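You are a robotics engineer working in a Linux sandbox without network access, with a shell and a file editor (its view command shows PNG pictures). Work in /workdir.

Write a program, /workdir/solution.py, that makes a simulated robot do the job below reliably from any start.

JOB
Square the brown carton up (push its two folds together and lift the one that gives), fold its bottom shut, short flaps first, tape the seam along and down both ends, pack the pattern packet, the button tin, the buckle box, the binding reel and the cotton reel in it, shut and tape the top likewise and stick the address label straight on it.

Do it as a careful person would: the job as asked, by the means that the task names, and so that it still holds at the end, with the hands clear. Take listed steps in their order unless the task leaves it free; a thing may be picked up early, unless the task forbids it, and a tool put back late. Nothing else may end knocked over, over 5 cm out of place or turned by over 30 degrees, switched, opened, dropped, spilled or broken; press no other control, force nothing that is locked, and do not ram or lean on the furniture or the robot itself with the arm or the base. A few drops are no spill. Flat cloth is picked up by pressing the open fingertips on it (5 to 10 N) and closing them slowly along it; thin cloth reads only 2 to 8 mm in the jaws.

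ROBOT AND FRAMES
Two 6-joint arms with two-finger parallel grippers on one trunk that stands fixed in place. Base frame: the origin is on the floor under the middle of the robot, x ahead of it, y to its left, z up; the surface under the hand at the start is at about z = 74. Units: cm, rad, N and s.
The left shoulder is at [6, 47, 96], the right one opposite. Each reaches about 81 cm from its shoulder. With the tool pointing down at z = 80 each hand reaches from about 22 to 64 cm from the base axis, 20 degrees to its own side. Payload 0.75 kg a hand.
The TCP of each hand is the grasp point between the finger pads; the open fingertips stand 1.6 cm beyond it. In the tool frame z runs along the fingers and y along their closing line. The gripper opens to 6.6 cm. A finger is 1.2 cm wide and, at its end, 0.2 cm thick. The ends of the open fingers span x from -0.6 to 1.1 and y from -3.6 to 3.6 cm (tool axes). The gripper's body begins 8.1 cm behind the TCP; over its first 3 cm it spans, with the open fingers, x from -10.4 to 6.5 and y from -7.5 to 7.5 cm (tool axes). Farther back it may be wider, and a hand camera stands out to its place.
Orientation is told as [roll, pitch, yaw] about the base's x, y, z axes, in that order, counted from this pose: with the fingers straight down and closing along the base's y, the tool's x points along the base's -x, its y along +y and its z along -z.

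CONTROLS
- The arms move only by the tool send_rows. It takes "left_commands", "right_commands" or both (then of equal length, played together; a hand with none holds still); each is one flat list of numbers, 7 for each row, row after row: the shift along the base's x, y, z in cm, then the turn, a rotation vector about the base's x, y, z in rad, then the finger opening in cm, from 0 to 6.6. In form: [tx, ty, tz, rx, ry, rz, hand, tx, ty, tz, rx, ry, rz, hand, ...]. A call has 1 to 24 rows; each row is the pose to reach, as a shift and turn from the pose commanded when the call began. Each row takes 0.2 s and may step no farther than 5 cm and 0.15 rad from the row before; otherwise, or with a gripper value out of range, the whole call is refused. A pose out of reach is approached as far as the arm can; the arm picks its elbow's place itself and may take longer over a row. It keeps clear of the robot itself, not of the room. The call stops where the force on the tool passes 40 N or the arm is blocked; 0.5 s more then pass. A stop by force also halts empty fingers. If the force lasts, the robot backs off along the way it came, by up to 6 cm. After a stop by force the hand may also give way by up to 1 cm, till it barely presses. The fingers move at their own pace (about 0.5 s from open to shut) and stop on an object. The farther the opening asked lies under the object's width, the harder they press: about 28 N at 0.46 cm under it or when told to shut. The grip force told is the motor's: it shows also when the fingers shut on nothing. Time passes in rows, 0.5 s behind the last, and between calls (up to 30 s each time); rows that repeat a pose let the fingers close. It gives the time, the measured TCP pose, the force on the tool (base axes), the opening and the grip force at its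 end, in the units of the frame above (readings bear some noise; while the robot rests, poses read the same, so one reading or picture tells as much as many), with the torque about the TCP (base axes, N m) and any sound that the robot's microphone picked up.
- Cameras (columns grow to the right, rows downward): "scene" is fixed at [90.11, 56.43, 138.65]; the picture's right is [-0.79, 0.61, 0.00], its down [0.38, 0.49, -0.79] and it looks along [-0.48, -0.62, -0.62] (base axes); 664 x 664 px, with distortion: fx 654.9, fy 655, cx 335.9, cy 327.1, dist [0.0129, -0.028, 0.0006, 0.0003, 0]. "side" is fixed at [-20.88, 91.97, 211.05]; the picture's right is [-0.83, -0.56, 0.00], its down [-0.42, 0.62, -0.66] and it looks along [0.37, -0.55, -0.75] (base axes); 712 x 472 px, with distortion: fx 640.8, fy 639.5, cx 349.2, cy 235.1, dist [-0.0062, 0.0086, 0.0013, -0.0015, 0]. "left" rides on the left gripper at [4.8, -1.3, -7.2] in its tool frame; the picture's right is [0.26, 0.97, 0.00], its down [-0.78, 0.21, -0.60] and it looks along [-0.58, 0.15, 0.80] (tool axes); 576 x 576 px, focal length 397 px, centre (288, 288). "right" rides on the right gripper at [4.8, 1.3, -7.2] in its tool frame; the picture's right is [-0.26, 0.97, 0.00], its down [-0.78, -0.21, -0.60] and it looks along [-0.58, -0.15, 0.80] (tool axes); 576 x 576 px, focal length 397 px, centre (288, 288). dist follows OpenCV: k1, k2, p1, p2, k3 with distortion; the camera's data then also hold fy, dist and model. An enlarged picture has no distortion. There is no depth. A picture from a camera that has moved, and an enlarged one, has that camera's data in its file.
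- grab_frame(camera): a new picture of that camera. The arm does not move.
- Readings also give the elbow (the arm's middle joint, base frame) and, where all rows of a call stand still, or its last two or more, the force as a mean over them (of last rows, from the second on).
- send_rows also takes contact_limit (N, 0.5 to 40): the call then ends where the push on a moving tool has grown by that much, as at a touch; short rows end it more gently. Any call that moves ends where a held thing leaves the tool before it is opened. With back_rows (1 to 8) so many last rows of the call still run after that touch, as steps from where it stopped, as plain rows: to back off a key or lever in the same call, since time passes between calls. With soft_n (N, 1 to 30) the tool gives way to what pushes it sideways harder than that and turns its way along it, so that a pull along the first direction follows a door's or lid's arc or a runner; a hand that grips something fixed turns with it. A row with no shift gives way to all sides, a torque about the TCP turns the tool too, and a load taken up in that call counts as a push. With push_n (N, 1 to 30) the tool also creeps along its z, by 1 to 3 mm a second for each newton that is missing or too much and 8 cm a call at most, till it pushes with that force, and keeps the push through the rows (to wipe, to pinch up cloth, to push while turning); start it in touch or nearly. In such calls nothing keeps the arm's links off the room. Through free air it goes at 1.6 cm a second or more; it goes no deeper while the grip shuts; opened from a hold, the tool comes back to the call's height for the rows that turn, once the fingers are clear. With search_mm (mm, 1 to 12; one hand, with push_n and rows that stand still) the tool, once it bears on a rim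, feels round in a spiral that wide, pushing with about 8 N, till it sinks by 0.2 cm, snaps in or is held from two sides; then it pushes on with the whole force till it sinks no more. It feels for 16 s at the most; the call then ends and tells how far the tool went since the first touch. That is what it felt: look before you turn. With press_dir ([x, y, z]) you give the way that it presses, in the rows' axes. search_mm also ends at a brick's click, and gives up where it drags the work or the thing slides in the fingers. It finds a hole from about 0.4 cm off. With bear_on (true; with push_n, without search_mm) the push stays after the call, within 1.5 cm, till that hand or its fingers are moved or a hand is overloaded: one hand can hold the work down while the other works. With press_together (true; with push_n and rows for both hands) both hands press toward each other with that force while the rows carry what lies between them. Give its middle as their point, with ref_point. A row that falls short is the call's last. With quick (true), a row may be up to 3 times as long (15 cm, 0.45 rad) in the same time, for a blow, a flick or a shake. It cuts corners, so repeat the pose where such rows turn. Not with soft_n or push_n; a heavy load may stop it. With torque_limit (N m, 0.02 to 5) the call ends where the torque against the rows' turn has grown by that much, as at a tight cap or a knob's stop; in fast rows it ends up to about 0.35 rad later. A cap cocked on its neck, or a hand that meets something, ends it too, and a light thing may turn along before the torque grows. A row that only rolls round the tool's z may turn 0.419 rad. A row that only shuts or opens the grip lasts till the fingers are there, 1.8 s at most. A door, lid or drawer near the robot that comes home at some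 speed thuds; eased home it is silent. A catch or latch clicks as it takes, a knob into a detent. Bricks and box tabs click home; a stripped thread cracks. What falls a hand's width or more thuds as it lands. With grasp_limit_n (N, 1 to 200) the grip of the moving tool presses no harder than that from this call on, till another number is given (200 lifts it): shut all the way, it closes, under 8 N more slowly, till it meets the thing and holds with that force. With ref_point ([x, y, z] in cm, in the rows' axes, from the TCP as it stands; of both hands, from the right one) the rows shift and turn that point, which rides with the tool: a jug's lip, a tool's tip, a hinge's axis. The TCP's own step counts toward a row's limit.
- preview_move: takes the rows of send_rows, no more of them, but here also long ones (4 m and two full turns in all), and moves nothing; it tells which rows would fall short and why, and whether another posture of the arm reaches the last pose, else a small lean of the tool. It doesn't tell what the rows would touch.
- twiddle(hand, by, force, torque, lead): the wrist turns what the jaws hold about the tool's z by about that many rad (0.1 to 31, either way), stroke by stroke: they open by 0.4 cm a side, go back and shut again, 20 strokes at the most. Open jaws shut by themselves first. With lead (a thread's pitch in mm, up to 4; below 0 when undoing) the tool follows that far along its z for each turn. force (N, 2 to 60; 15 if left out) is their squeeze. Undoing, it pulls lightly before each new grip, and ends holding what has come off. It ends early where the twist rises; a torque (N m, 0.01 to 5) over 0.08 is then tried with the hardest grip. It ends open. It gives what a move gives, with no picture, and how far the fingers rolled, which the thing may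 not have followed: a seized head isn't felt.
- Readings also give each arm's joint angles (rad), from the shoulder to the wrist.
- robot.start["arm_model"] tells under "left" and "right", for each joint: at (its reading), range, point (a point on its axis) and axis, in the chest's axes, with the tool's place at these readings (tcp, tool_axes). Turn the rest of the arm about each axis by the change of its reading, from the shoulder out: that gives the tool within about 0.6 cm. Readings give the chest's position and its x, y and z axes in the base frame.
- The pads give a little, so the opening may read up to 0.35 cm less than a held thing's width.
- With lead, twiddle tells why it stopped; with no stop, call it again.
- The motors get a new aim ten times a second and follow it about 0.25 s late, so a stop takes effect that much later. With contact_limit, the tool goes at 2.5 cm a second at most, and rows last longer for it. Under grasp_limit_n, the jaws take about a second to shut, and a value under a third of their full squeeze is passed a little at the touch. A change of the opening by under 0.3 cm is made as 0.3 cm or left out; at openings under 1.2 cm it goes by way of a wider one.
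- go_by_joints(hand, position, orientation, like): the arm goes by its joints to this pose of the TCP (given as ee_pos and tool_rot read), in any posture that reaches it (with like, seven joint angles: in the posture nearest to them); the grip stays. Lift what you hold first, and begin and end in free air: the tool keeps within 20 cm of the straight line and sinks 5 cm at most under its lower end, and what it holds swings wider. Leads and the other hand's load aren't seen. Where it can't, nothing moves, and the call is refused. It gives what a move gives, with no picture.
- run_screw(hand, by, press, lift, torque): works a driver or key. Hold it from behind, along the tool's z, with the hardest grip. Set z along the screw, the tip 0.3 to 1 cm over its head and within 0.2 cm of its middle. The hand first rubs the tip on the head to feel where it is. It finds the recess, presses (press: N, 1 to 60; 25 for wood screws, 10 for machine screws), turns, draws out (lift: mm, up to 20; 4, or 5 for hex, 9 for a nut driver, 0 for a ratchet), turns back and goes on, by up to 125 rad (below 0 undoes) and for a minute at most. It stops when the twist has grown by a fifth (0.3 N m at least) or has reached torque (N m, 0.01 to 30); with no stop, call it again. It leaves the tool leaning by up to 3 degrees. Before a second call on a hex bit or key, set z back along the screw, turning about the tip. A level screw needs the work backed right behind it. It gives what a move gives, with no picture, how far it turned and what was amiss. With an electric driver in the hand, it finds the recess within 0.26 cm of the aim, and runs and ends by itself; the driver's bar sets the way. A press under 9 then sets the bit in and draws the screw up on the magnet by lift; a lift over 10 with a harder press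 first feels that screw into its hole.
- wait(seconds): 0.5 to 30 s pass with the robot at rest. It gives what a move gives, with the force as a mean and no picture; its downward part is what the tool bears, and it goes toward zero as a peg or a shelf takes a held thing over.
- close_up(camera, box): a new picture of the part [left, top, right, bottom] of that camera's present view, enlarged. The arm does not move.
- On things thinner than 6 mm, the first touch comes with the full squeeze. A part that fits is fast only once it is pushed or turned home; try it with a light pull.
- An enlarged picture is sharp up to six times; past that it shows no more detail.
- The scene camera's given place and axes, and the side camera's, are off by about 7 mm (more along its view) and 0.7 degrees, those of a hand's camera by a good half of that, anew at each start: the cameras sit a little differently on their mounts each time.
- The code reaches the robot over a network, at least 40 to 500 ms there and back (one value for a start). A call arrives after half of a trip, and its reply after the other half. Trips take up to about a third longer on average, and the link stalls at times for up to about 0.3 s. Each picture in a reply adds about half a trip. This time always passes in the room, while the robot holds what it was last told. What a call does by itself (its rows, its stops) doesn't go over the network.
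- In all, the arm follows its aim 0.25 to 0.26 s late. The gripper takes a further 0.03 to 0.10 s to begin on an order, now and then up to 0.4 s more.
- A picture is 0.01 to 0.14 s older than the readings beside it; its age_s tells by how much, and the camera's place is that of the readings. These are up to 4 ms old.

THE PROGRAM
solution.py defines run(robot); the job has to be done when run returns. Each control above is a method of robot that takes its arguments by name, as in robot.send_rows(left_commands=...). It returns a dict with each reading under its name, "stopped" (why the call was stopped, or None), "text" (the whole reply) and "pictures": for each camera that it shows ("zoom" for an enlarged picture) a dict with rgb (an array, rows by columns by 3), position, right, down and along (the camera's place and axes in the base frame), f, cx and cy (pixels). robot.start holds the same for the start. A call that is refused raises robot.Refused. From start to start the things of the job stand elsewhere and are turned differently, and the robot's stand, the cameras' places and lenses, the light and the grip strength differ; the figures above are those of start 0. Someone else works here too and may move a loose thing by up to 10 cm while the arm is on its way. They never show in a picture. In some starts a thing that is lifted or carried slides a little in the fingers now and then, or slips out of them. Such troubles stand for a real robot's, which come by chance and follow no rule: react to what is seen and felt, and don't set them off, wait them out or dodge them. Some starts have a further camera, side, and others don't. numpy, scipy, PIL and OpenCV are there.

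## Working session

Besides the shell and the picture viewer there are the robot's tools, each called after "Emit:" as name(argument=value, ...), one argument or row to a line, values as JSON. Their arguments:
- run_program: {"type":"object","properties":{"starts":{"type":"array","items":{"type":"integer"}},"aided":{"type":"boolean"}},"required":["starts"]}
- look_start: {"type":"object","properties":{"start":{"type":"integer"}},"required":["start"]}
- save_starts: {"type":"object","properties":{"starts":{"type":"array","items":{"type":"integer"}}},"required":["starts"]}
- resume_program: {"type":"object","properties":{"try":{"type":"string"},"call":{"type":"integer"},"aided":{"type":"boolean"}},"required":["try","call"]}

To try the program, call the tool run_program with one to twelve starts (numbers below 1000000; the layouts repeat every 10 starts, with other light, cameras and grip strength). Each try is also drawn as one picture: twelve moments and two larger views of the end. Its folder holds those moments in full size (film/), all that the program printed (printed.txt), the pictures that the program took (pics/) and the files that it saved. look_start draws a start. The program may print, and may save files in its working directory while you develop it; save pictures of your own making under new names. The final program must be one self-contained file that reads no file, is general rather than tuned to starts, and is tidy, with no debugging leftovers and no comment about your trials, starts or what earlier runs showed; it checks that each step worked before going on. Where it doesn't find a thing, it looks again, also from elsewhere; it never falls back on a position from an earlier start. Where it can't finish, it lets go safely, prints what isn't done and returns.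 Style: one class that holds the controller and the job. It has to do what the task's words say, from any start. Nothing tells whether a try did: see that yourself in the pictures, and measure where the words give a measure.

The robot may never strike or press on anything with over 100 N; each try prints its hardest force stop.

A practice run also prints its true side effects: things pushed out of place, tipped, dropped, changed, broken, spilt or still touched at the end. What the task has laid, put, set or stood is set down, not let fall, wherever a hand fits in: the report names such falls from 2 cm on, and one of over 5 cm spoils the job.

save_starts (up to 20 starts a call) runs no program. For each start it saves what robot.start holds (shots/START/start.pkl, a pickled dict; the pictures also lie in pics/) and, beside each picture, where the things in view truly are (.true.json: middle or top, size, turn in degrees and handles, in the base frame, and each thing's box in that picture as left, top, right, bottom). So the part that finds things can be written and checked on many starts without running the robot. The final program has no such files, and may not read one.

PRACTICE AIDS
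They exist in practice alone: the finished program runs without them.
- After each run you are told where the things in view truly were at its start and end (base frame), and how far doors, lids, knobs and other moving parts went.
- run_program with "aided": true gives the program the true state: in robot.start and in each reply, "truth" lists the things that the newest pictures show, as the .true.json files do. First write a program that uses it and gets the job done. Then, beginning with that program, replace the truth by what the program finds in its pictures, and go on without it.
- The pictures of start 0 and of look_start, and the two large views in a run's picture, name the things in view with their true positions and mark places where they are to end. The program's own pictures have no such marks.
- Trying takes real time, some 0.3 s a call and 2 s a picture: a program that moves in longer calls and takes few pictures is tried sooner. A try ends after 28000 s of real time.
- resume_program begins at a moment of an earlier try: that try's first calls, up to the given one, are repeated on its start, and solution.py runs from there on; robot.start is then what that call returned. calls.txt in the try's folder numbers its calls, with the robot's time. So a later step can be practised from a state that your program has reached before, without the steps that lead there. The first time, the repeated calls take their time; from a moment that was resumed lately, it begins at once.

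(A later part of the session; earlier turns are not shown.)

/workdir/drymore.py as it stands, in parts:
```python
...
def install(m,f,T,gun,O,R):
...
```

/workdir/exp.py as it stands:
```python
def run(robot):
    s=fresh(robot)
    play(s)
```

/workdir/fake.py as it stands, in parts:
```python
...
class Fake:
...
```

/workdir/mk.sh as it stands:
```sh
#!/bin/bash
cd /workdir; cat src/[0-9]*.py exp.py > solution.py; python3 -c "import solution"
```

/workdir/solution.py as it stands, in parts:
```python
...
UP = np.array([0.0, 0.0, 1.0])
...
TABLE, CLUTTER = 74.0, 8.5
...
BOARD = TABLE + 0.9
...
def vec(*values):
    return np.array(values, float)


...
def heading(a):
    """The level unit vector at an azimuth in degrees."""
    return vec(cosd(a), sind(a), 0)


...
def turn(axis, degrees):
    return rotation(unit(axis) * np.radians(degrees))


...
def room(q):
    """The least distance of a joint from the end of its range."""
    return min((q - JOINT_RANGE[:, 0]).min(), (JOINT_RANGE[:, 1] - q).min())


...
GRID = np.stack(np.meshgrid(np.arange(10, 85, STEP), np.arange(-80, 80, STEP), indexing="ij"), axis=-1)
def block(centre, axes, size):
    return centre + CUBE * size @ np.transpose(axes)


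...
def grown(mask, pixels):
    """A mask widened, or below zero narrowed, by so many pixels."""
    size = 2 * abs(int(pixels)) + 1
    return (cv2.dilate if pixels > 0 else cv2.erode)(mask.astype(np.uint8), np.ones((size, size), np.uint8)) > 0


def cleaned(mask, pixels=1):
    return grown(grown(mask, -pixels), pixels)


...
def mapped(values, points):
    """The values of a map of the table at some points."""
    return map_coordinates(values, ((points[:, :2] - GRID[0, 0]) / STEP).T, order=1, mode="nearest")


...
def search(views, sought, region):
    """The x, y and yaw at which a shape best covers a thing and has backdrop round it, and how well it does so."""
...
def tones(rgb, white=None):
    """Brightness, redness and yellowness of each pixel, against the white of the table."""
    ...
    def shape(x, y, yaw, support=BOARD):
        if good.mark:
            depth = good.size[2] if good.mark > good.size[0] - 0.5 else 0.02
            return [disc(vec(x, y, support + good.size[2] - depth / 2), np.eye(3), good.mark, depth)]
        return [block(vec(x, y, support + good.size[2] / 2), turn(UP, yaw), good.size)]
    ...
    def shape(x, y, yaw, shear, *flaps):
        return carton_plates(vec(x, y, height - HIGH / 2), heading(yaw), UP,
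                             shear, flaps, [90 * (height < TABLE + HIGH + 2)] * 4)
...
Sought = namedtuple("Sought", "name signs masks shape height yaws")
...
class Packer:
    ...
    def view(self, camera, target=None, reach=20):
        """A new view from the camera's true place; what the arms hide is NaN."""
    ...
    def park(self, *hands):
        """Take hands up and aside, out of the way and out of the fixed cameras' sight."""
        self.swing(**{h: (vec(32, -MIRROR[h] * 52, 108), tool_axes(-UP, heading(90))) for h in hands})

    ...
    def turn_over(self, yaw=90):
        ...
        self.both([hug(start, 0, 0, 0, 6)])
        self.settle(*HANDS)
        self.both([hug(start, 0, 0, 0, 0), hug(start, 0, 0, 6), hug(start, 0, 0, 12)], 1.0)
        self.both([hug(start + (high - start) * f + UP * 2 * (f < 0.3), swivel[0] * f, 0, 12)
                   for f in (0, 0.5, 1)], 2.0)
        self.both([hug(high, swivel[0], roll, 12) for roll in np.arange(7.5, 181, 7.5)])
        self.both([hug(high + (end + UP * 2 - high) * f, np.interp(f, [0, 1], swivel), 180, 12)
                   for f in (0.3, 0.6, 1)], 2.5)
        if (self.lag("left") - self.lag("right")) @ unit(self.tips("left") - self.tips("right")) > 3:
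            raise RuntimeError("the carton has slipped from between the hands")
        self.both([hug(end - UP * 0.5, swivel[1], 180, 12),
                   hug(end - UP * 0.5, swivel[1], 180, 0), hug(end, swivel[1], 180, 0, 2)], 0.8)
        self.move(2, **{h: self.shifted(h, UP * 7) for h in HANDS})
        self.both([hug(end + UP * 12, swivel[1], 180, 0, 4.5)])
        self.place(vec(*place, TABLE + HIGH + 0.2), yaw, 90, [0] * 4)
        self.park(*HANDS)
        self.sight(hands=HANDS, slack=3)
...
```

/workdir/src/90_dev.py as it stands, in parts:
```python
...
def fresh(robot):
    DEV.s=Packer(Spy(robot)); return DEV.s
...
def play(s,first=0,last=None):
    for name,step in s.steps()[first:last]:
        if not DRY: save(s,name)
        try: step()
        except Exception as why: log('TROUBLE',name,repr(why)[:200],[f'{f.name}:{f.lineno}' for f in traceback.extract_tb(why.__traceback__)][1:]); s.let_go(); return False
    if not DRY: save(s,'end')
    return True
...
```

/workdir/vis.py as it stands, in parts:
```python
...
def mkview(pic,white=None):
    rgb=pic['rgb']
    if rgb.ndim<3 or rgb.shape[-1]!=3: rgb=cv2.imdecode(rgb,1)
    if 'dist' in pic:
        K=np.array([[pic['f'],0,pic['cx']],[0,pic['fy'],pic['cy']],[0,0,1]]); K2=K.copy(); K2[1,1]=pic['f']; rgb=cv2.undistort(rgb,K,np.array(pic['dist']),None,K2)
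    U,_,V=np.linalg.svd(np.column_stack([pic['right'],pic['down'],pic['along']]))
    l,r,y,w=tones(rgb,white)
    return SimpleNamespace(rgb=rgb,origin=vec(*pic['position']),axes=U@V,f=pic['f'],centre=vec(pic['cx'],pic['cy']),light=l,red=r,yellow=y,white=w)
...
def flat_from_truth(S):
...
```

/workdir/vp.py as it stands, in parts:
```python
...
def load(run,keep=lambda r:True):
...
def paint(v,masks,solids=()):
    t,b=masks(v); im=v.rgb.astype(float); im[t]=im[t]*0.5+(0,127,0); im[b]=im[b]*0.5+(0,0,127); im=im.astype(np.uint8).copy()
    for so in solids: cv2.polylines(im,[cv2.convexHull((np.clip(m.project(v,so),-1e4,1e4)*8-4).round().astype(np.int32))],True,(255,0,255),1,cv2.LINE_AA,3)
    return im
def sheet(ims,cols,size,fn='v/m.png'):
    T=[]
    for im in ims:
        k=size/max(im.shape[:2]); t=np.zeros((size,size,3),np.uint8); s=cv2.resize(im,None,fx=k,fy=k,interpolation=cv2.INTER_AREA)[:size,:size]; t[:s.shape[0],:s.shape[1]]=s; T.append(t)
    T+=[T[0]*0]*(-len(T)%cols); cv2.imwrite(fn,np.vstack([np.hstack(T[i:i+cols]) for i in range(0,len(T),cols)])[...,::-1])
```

View /workdir/v/m.png

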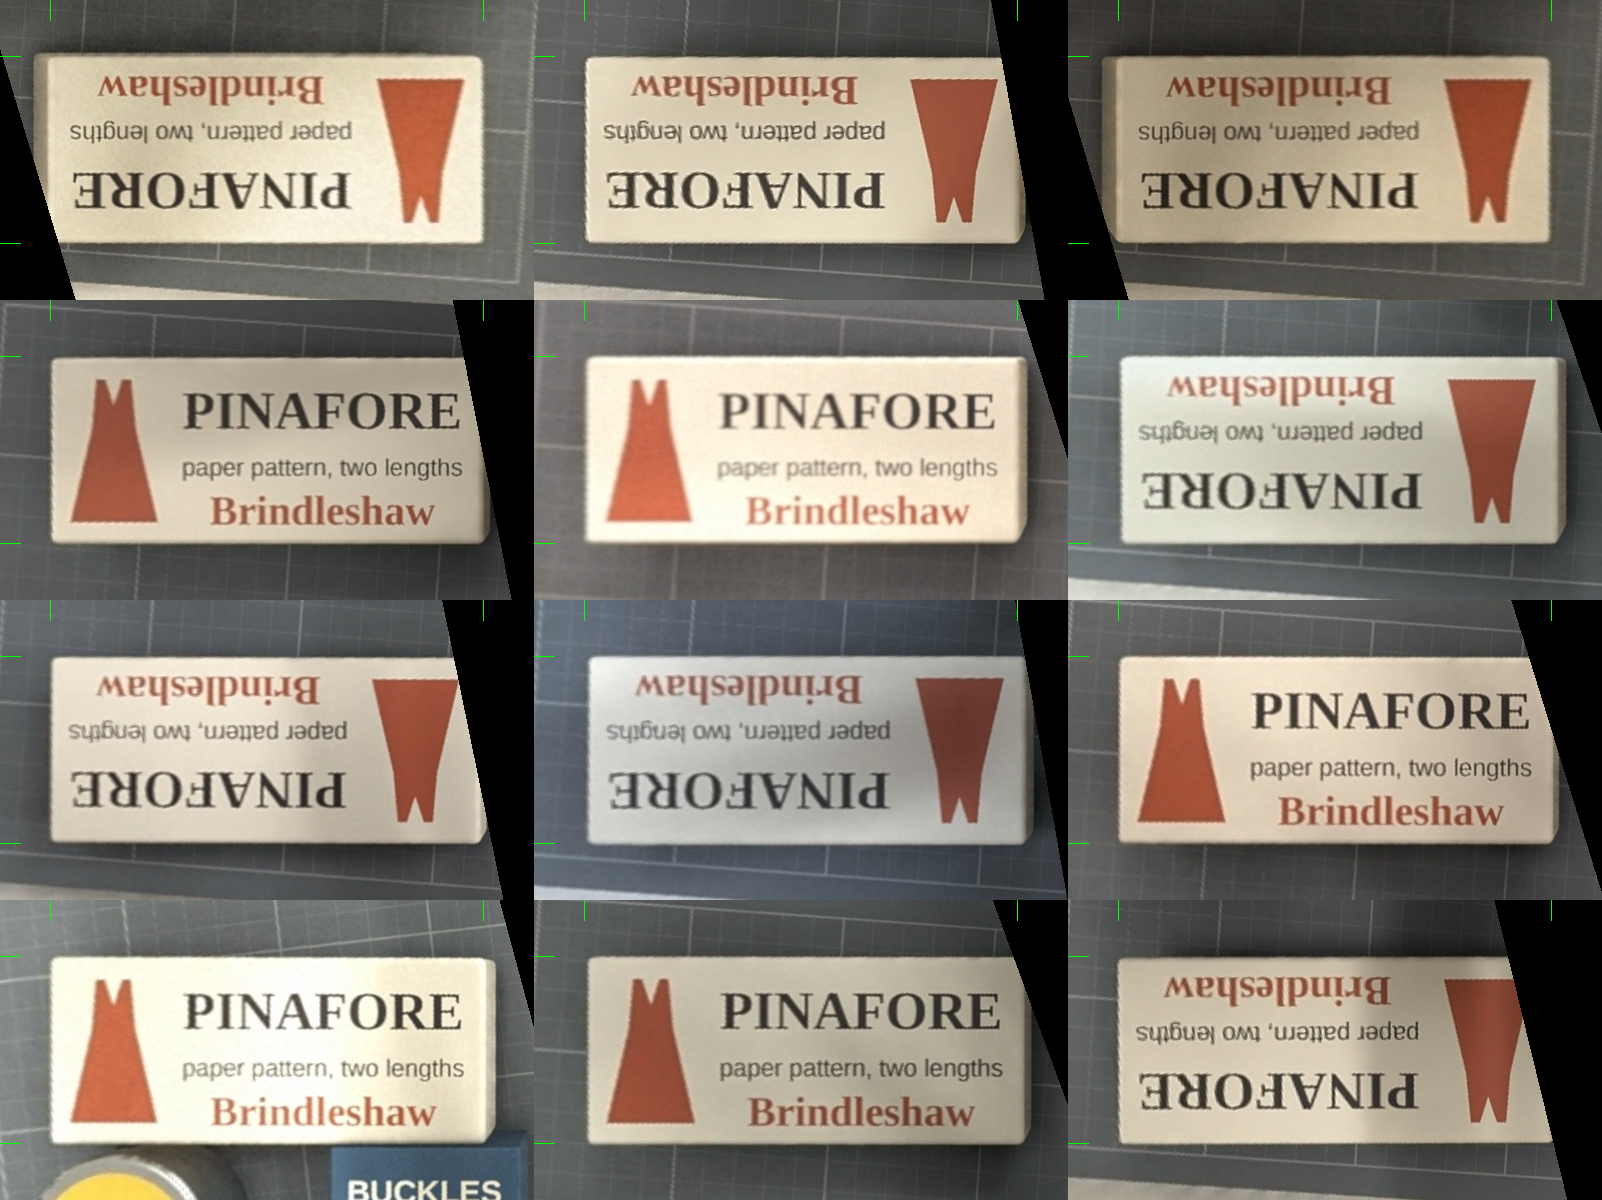

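```bash
cd /workdir && cat fake.py drymore.py; python3 - <<'EOF'
import json,glob,numpy as np
for S in range(10):
    T={}
    for f in glob.glob(f'shots/{S}/pics/*.true.json'):
        for t in json.load(open(f))['things']: T[t['name']]=t
    g=lambda n: (T[n]['centre'][:2],T[n].get('yaw')) if n in T else None
    far=max(np.hypot(T[n]['centre'][0]-6,T[n]['centre'][1]-47) for n in('pattern packet','button tin','buckle box','binding reel','cotton reel'))
    near=min(np.hypot(T[n]['centre'][0]-6,T[n]['centre'][1]-47) for n in('pattern packet','button tin','buckle box','binding reel','cotton reel'))
    print(S,g('brown carton'),g('address label'),g('goods board'),round(near,1),round(far,1))
EOF
```

```text
# kinematic stand-in for the robot: reports reach, joint margins and wrist singularity for each call
import numpy as np, pickle, json, glob, sys
from scipy.spatial.transform import Rotation
from scipy.spatial import cKDTree
def _box(x,y,z): return np.array(np.meshgrid(*[np.linspace(a,b,max(2,int((b-a)/0.9))) for a,b in (x,y,z)])).reshape(3,-1).T
HP=np.vstack([_box((-1,1),(-3.6,3.6),(-3,1.6)),_box((-2,2),(-4.5,4.5),(-8,-3)),_box((-2.8,2.8),(-7.5,7.5),(-12,-8.1)),_box((2,6.5),(-2.3,2.3),(-9,-6.5)),_box((-10.4,-3),(-2.2,2.2),(-14,-10)),_box((-3.5,3.5),(-3.5,3.5),(-23,-12))])
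HT=cKDTree(HP)
def apart(a,b): return HT.query((b[0]+HP[::3]@b[1].T-a[0])@a[1])[0].min() if np.linalg.norm(a[0]-b[0])<35 else 20
class Fake:
    class Refused(Exception): pass
    def __init__(s,S,mod,verbose=False,start=None):
        s.m=mod; s.v=verbose; s.start=start or pickle.load(open(f'/workdir/shots/{S}/start.pkl','rb')); s.r=dict(s.start); s.n=0; s.t=0
        T={}
        for f in glob.glob(f'/workdir/shots/{S}/pics/*.true.json'):
            for t in json.load(open(f))['things']: T[t['name']]=t
        s.start['truth']=s.r['truth']=list(T.values())
        s.q={h:np.delete(np.array(s.r[h+'_joint angles']),2) for h in mod.HANDS}; s.c={h:mod.forward(h,s.q[h]) for h in s.q}; s.trace=[]
    def send_rows(s,**k):
        m=s.m; s.n+=1; bad=''; n=0; tr={}
        for h in m.HANDS:
            if h+'_commands' not in k: continue
            rows=np.array(k[h+'_commands']).reshape(-1,7); n=len(rows); p0,R0=s.c[h]; W=[];Q=[];J=[]; pp,RR=p0,R0; tr[h]=[]
            for r in rows:
                p,R=p0+r[:3],m.rotation(r[3:6])@R0
                assert np.linalg.norm(p-pp)<5 and np.linalg.norm(m.rotvec(R@RR.T))<0.15; pp,RR=p,R
                q=m.nearest_posture(h,p,R,s.q[h]); J.append(np.abs(q-s.q[h]).max()); s.q[h]=q; W.append(m.stretch(h,p,R)); Q.append(q); tr[h].append((p,R,r[6]))
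            s.c[h]=(p,R); Q=np.array(Q); rm=min(m.room(q) for q in Q); sg=np.abs(Q[:,4]).min()
            if s.v or max(W)>59.7 or rm<0.05 or sg<0.3 or max(J)>0.45: bad+=f' {h[0]}: w{max(W):.1f} room{rm:.2f} q4 {sg:.2f} jump{max(J):.2f} q={np.round(q,2).tolist()}'
            s.r[h+'_ee_pos']=list(p); s.r[h+'_tool_rot']=list(Rotation.from_matrix(R@np.diag([-1.,1,-1])).as_euler('xyz')); s.r[h+'_joint angles']=list(np.insert(q,2,0)); s.r[h+'_finger_gap']=r[6] or s.held.get(h,0)
        d=min(apart(*[tr[h][i] if h in tr else s.c[h] for h in m.HANDS]) for i in range(n))
        if d<s.near: bad+=f' HANDS {d:.1f} apart'
        s.trace.append(tr); s.t+=n*0.2+0.8; s.r['time']=s.t; s.r['stopped']=None; s.r['text']=''; s.r['heard']='rip'
        if bad:
            f=sys._getframe()
            while f.f_code.co_name in('send_rows','send','drive','follow','move','swing','settle','grip','both','call','park'): f=f.f_back
            print(f'  call {s.n} {f.f_code.co_name}:{f.f_lineno}',bad)
        return dict(s.r)
    def go_by_joints(s,hand,position,orientation,like):
        m=s.m; R=Rotation.from_euler('xyz',orientation).as_matrix()@np.diag([-1.,1,-1]); p=np.array(position); q=s.q[hand]=m.nearest_posture(hand,p,R,np.delete(like,2)); s.c[hand]=(p,R)
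        s.r[hand+'_joint angles']=list(np.insert(q,2,0)); s.r[hand+'_ee_pos']=list(p); s.r[hand+'_tool_rot']=list(orientation); s.n+=1; s.t+=3; return dict(s.r)
    def grab_frame_(s): pass
    def close_up(s,**k): return dict(s.r)
    def grab_frame(s,**k): return dict(s.r,pictures=s.start['pictures'])
    def wait(s,**k): return dict(s.r)
def take(s,p): s.c=dict(p.sent); s.q=dict(p.planned); s.r.update({h+'_joint angles':list(np.insert(p.planned[h]-p.offset[h],2,0)) for h in s.q})
Fake.take=take
# crude renderer: s.things = {name: [(solid, colour)]}
import cv2
def render(s,cam,box=None):
    m=s.m; pic={k:v for k,v in s.start['pictures'][cam].items() if k not in('dist','fy','model')}; H,W=pic['rgb'].shape[:2]; L=m.DEV.s.lens[cam]
    v=m.SimpleNamespace(origin=L.origin,axes=L.axes,f=L.f,centre=L.centre); extra=[]
    if cam in m.HANDS:
        p,R=m.forward(cam,s.q[cam]); v.origin,v.axes=p+R@v.origin,R@v.axes; extra=[(p+f@R.T,(30,30,30)) for f in m.fingers(s.r[cam+'_finger_gap'],7)]
    if box is not None:
        k=min(W/(box[2]-box[0]),H/(box[3]-box[1])); v.f=v.f*k; v.centre=(v.centre-(np.array(box[:2])+box[2:])/2)*k+(W/2,H/2)
    im=np.full((H,W,3),200,np.uint8); cast=np.exp([m.DEV.s.white[cam][0],0,-m.DEV.s.white[cam][1]])
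    for solid,col in sorted(sum(s.things.values(),[]),key=lambda x:x[0][:,2].max())+extra:
        if ((solid-v.origin)@v.axes[:,2]).min()>1: cv2.fillConvexPoly(im,cv2.convexHull((np.clip(m.project(v,solid),-1e4,1e4)*8-4).round().astype(np.int32)),col,8,3)
    pic.update(rgb=np.clip(im*cast,0,255).astype(np.uint8),f=v.f,cx=v.centre[0],cy=v.centre[1],position=v.origin,right=v.axes[:,0],down=v.axes[:,1],along=v.axes[:,2]); return pic
Fake.grab_frame=lambda s,camera: dict(pictures={camera:render(s,camera)},text='')
Fake.close_up=lambda s,camera,box: dict(pictures={'zoom':render(s,camera,box)},text='')
import numpy as np
def install(m,f,T,gun,O,R):
    P=m.Packer
    def find(s,sought,*a,**k):
        n=sought.name
        if n=='flat carton': return O['find'](s,sought,*a,**k)
        return gun if 'gun' in n else m.vec(*T[n]['centre'][:2],T[n]['yaw']+90*('label' in n))
    def match(views,masks,shape,guesses,spread,margins):
        return m._match(views,masks,shape,guesses,spread,margins) if masks is m.card_masks else (m.vec(*guesses[0]),0,100)
    def grip(s,hand,gap,**k):
        r=O['grip'](s,hand,gap,**k)
        import sys; fr=sys._getframe(1)
        if gap==0: f.held[hand]=2.2 if fr.f_code.co_name=='take_gun' else fr.f_locals['good'].size[1] if 'good' in fr.f_locals else 0; s.reply[hand+'_finger_gap']=f.held[hand]
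        return r
    import sys
    P.lag=lambda s,h:np.zeros(3) if sys._getframe(1).f_code.co_name in('fold_long','put_in') else O['lag'](s,h)
    f.held={}; P.find=find; m.match=match; P.grip=grip
    if not R: P.shows_tape=lambda s:True; m.stripe=lambda *a:(0,0); m.sampled=lambda v,im,p:np.zeros(p.shape[:2])
    if not R: P.view=lambda s,*a,**k: m.SimpleNamespace(light=np.ones((9,9)),red=np.ones((9,9)),yellow=np.ones((9,9)),f=400,origin=np.ones(3)*200); P.fixed=[]
0 ([40.7, -2.8], -97.0) ([48.9, -53.2], -94.0) ([46.9, 27.9], 176.0) 38.7 50.1
1 None ([51.3, -50.7], -91.0) ([51.9, 37.1], 131.0) 41.4 54.8
2 ([33.8, 10.3], -79.0) ([42.4, -40.0], -95.0) None 37.1 50.2
3 ([43.0, 3.5], -90.0) ([47.5, -45.8], -90.0) None 46.4 64.1
4 ([42.8, 3.5], -68.0) ([48.9, -46.9], -93.0) None 34.6 52.9
5 ([37.2, 15.5], -90.0) ([51.3, -39.7], -91.0) ([54.5, 45.0], 94.0) 37.8 56.0
6 ([45.3, 10.4], -87.0) ([54.8, -41.4], -86.0) ([48.5, 34.8], -88.0) 36.3 54.6
7 ([39.0, 0.1], -99.0) ([46.8, -48.1], -90.0) ([52.9, 38.6], -11.0) 43.1 52.5
8 ([38.6, 11.7], -83.0) ([47.0, -39.5], -89.0) None 31.9 50.2
9 ([39.8, -5.5], -107.0) ([46.0, -55.2], -91.0) ([53.6, 33.5], 134.0) 44.8 57.0
```

```bash
cd /workdir && ./mk.sh && sed -i 's/self.tips("right")) > 3:/self.tips("right")) > 30:/' solution.py && cat > dry2.py <<'EOF'
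# dry run on made-up layouts: python3 dry2.py first last [steps]
import pickle,glob,solution as m,fake,sys,numpy as np,drymore,copy,io,contextlib,re
from vis import flat_from_truth
from solution import vec,heading,azimuth,UP,turn
m.DRY=True; P=m.Packer; O=dict(P.__dict__)
T0=flat_from_truth(0)[2]
for S in range(int(sys.argv[1]),int(sys.argv[2])):
    r=np.random.default_rng(S); T=copy.deepcopy(T0); f=fake.Fake(S%10,m); f.near=0
    L=T['address label']; L['centre']=[r.uniform(38,59),r.uniform(-58,-37),82.4]; L['yaw']=r.uniform(-99,-82)
    b,a=vec(r.uniform(44,61),r.uniform(27,51),0),r.uniform(0,360)
    for n in m.GOODS: T[n]['centre']=list(b+turn(UP,a-176)@(vec(*T0[n]['centre'])-vec(46.9,27.9,0))); T[n]['yaw']+=a-176
    w=vec(r.uniform(38,44),r.uniform(0,12),74); al=heading(r.uniform(80,100))
    gun=vec(*(vec(*L['centre'])+turn(UP,L['yaw']+91)@vec(-2.7,13,0))[:2],L['yaw']+r.uniform(94,108))
    P.locate=lambda s,shape,g,*a,**k: vec(*g[0])
    def calibrate(s): s.park(*m.HANDS); s.rim=w; s.along=al; s.free=np.full(m.GRID.shape[:2],9.0)
    P.calibrate=calibrate; f.things={}
    drymore.install(m,f,T,gun,O,False)
    out=io.StringIO()
    with contextlib.redirect_stdout(out): s=m.fresh(f); ok=m.play(s)
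    far=max(np.hypot(T[n]['centre'][0]-6,T[n]['centre'][1]-47) for n in m.GOODS); near=min(np.hypot(T[n]['centre'][0]-6,T[n]['centre'][1]-47) for n in m.GOODS)
    print(S,'label',np.round(L['centre'][:2]),'gun',gun.round(),'board',b[:2].round(),round(a),f'{near:.0f}-{far:.0f}',ok,'' if ok else [l for l in open('log.txt') if 'TROUBLE' in l][-1:])
    for l in out.getvalue().splitlines():
        for w_,rm,q4,j in re.findall(r'w([\d.]+) room(-?[\d.]+) q4 ([\d.]+) jump([\d.]+)',l):
            if float(w_)>60.45 or float(rm)<0.012 or float(q4)<0.15 or float(j)>0.7: print('   ',l[:150]); break
EOF
(timeout 560 python3 dry2.py 0 14 > /tmp/d0.txt 2>&1 &  timeout 560 python3 dry2.py 14 28 > /tmp/d1.txt 2>&1; wait); cat /tmp/d0.txt /tmp/d1.txt
```

```text
0 label [ 51. -52.] gun [ 50. -39.   9.] board [44. 47.] 329 31-45 True 
1 label [ 49. -38.] gun [ 47. -25.  -2.] board [60. 34.] 152 51-62 True 
      call 150 approach:1653  l: w59.9 room0.01 q4 1.70 jump0.11 q=[0.43, 1.01, 0.51, -0.0, 1.7, -3.04]
      call 151 put_in:1672  l: w59.9 room0.01 q4 1.42 jump0.22 q=[0.43, 0.78, 1.04, -0.0, 1.42, -3.04]
      call 152 put_in:1672  l: w54.9 room0.01 q4 1.30 jump0.06 q=[0.43, 0.85, 1.09, 0.0, 1.3, -3.04]
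      call 153 put_in:1674  l: w54.5 room0.01 q4 1.29 jump0.01 q=[0.42, 0.85, 1.1, -0.0, 1.29, -3.05]
      call 154 put_in:1675  l: w54.5 room0.01 q4 1.23 jump0.02 q=[0.42, 0.9, 1.11, -0.0, 1.23, -3.05]
      call 155 put_in:1676  l: w54.4 room0.01 q4 1.23 jump0.00 q=[0.42, 0.9, 1.11, -0.0, 1.23, -3.05]
      call 156 put_in:1683  l: w55.3 room0.01 q4 1.27 jump0.06 q=[0.42, 0.75, 1.04, -0.0, 1.41, -3.05]
      call 157 put_in:1683  l: w59.6 room0.01 q4 1.53 jump0.16 q=[0.97, 0.8, 0.56, 0.06, 1.63, -0.59]
2 label [ 43. -52.] gun [ 39. -39.  18.] board [46. 41.] 262 33-51 True 
      call 313 label:1794  r: w48.6 room0.30 q4 0.40 jump0.72 q=[1.39, 0.59, 1.48, 1.99, -1.47, 0.64]
3 label [ 40. -53.] gun [ 36. -40.  10.] board [54. 29.] 156 47-56 True 
      call 310 label:1794  r: w48.7 room0.22 q4 0.35 jump0.92 q=[1.39, 0.59, 1.47, 1.99, -1.47, 0.64]
4 label [ 58. -47.] gun [ 53. -35.  19.] board [45. 42.] 136 34-48 True 
5 label [ 55. -41.] gun [ 52. -28.  18.] board [49. 28.] 138 42-54 True 
6 label [ 49. -51.] gun [ 47. -38.   3.] board [50. 51.] 228 37-53 True 
7 label [ 51. -39.] gun [ 47. -26.  15.] board [48. 34.] 314 37-50 True 
8 label [ 45. -37.] gun [ 43. -24.   7.] board [57. 48.] 141 45-59 True 
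9 label [ 56. -52.] gun [ 53. -39.  11.] board [57. 44.] 330 44-57 True 
10 label [ 58. -54.] gun [ 54. -41.  22.] board [47. 39.] 49 32-50 True 
11 label [ 41. -48.] gun [ 37. -35.  14.] board [44. 31.] 334 37-47 True 
      call 314 label:1794  r: w48.6 room0.23 q4 0.40 jump0.87 q=[1.39, 0.59, 1.48, 1.99, -1.47, 0.64]
12 label [ 43. -38.] gun [ 42. -25.  10.] board [47. 35.] 83 32-50 True 
13 label [ 56. -40.] gun [ 52. -27.  23.] board [48. 29.] 341 42-52 True 
      call 145 approach:1653  l: w53.3 room0.01 q4 1.39 jump0.14 q=[0.18, 0.65, 1.19, -0.01, 1.39, 3.04]
      call 146 put_in:1672  l: w50.3 room0.01 q4 1.21 jump0.19 q=[0.17, 0.51, 1.5, -0.01, 1.21, 3.04]
      call 147 put_in:1672  l: w47.7 room0.01 q4 1.08 jump0.06 q=[0.17, 0.61, 1.54, -0.01, 1.08, 3.04]
      call 148 put_in:1674  l: w47.3 room0.01 q4 1.08 jump0.01 q=[0.17, 0.61, 1.55, -0.01, 1.08, 3.05]
      call 149 put_in:1675  l: w47.2 room0.01 q4 1.01 jump0.02 q=[0.17, 0.67, 1.56, -0.01, 1.01, 3.05]
      call 150 put_in:1676  l: w47.2 room0.01 q4 1.01 jump0.00 q=[0.17, 0.67, 1.56, -0.01, 1.01, 3.05]
      call 151 put_in:1683  l: w48.3 room0.01 q4 1.06 jump0.06 q=[0.17, 0.51, 1.5, -0.01, 1.2, 3.05]
14 label [ 55. -50.] gun [ 52. -38.  15.] board [59. 42.] 197 46-58 True 
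15 label [ 53. -41.] gun [ 50. -28.  15.] board [45. 41.] 53 30-48 True 
16 label [ 50. -49.] gun [ 49. -36.   8.] board [50. 42.] 8 39-51 True 
17 label [ 56. -55.] gun [ 53. -42.   5.] board [50. 32.] 139 42-54 True 
18 label [ 46. -43.] gun [ 44. -30.   1.] board [45. 50.] 203 33-44 True 
19 label [ 47. -39.] gun [ 45. -25.  12.] board [45. 34.] 259 34-52 True 
20 label [ 44. -48.] gun [ 43. -35.   3.] board [53. 37.] 26 42-56 True 
21 label [ 54. -45.] gun [ 51. -33.  17.] board [46. 42.] 353 35-45 True 
22 label [ 46. -54.] gun [ 44. -41.   4.] board [55. 38.] 356 45-55 True 
23 label [ 53. -45.] gun [ 51. -31.   4.] board [46. 43.] 307 32-49 True 
24 label [ 45. -49.] gun [ 42. -37.  16.] board [53. 41.] 205 40-54 True 
25 label [ 41. -58.] gun [ 40. -45.   2.] board [50. 27.] 70 38-56 True 
      call 310 label:1794  r: w48.7 room0.24 q4 0.38 jump0.83 q=[1.39, 0.59, 1.47, 1.99, -1.47, 0.64]
26 label [ 48. -53.] gun [ 47. -40.  -1.] board [56. 47.] 197 44-55 True 
27 label [ 53. -51.] gun [ 51. -38.  10.] board [50. 49.] 284 36-54 True 
```

```bash
cd /workdir && ./mk.sh && cat > t76.py <<'EOF'
import vp, solution as m, numpy as np, cv2, glob, pickle, json, vis
from PIL import Image
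from solution import *
def ink(view):
    light, red, yellow = np.nan_to_num(view.light), view.red, view.yellow
    centimetre = view.f / (view.origin[2] - TABLE)
    paper = cv2.morphologyEx(light, cv2.MORPH_CLOSE, np.ones((2 * int(0.2 * centimetre) + 3,) * 2, np.uint8))
    thing = (light < 0.78 * paper) & (paper > 0.45) | (red > 0.45) & (yellow < 0.75 * red)
    thing = cleaned(grown(grown(thing, 0.8*centimetre), -0.8*centimetre), 0.4*centimetre)
    return thing, ~thing & np.isfinite(view.light)
def shape(x,y,yaw,support=BOARD): return [block(vec(x,y,support+2),turn(UP,yaw),(11.6,4.0,0.02))]
ims=[]
for d in sorted(glob.glob('runs/075_*')):
    R=vp.load(d[5:],lambda r:r['tag']=='shape' and len(r['views'])==1 and len(r['x'])==4)
    st=pickle.load(open(sorted(glob.glob(d+'/state_*'))[1],'rb'))
    print(d,[round(float(mapped(st['free'],r['x'][None])[0]),1) for r in R[::2]])
    for r in R[:2]:
        v=r['views'][0]; x,a,L=m._match([v],ink,shape,[r['x']+(0.7,-0.5,6,0)],[3,3,15,0.3],(1.2,4,12))
        e=x-r['x']; print('  ',vec(e[:3]@vec(*heading(x[2])[:2],0),e[:3]@vec(*heading(x[2]+90)[:2],0),e[2],e[3]),round(a,2),round(L))
        if r is R[0] and len(ims)<6: ims.append(vp.paint(v,ink,shape(*x)))
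P='runs/076_start1007/pics/'
for f,c in (('304_zoom','scene'),('306_zoom','scene'),('307_zoom','side'),('311_left','left'),('314_left','left')):
    w=tones(np.array(Image.open(P+f'000_{c}.png').convert('RGB')))[3]
    v=vis.mkview(dict(json.load(open(P+f+'.json')),rgb=np.array(Image.open(P+f+'.png').convert('RGB'))),w)
    pl,sh=search([v],Sought('',ink,ink,shape,BOARD+1.5,range(0,180,10)),np.linalg.norm(GRID-(50,22),axis=2)<30); print(f,pl,sh)
    ims.append(vp.paint(v,ink,shape(*pl)))
vp.sheet(ims,4,400)
EOF
python3 t76.py
```

```text
runs/075_start193 [2.2, -4.9, -0.4, -6.8, -7.0, -7.2]
   [0.  0.2 1.1 0.1] 0.04 19
   [ 1.8  0.2 -1.  -0. ] 0.01 19
runs/075_start202 [-5.4, -5.6, -7.2, -6.3, -6.7]
   [-0.3  0.2 -0.9 -0.2] 0.08 24
   [-3.4  0.2  0.8 -0.1] 0.08 22
runs/075_start203 [1.4, -4.5, -8.1, -4.8, -12.4]
   [ 0.1  0.2 -0.3 -0. ] 0.04 19
   [ 2.3  0.2 -0.5 -0.1] 0.01 19
runs/075_start204 [-2.5, -7.2, -6.7, -6.4, -6.7, -8.1]
   [-0.1 -0.2 -0.5 -0.2] 0.03 30
   [-0.6 -0.3 -0.1 -0.2] 0.03 26
runs/075_start205 [1.7, -6.4, -2.7, -4.7, -6.5, -6.6]
   [-0.2 -0.3 -0.3 -0.7] 0.03 31
   [-0.4 -0.3 -0.4 -0.2] 0.03 27
runs/075_start206 [-0.0, -7.3, -6.3, -7.5, 6.1, -6.5]
   [-0.2  0.1 -0.8 -0.3] 0.1 21
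   [-0.2  0.2  0.6 -0.1] 0.06 18
runs/075_start207 [-10.0, -7.2, -7.4, -6.4, -6.9]
   [-0.5  0.2 -0.4 -0.5] 0.07 26
   [-0.3  0.3  1.8 -0. ] 0.06 19
runs/075_start208 [1.0, -5.4, -6.8, -5.5, -5.4]
   [-0.   0.2 -0.7 -0.3] 0.09 23
   [-0.1  0.2  4.4 -0. ] 0.07 18
runs/075_start209 [0.5, -2.9, -1.5, -6.9, -9.5]
   [-0.2 -0.2 -0.8 -0.2] 0.06 28
   [-0.5 -0.3 -0.6 -0.2] 0.04 25
runs/075_start210 [1.7, 1.9, 2.2, 2.2, -4.7, -4.2, -6.0, -6.8]
   [-0.1 -0.3  1.  -0.3] 0.07 22
   [-2.3 -0.3  1.2 -0. ] 0.08 20
runs/075_start211 [-5.4, -6.8, -6.7, -6.9, -7.3]
   [-0.1 -0.3 -0.6 -0.2] 0.05 28
   [-0.4 -0.3 -0.5 -0.2] 0.04 24
runs/075_start220 [-5.5, -5.8, -6.8, -5.2, -7.5]
   [-0.5  0.1 -0.6 -0.2] 0.1 20
   [-1.5  0.2  0.4 -0. ] 0.04 19
304_zoom [ 50.5  16.5 120. ] 0.62
306_zoom [ 51.   16.5 120. ] 0.7252698
307_zoom [ 49.   15.5 110. ] 0.9228448
311_left [ 53.5  13.  120. ] 0.25883824
314_left [59.5  5.5 80. ] 0.3837444
```

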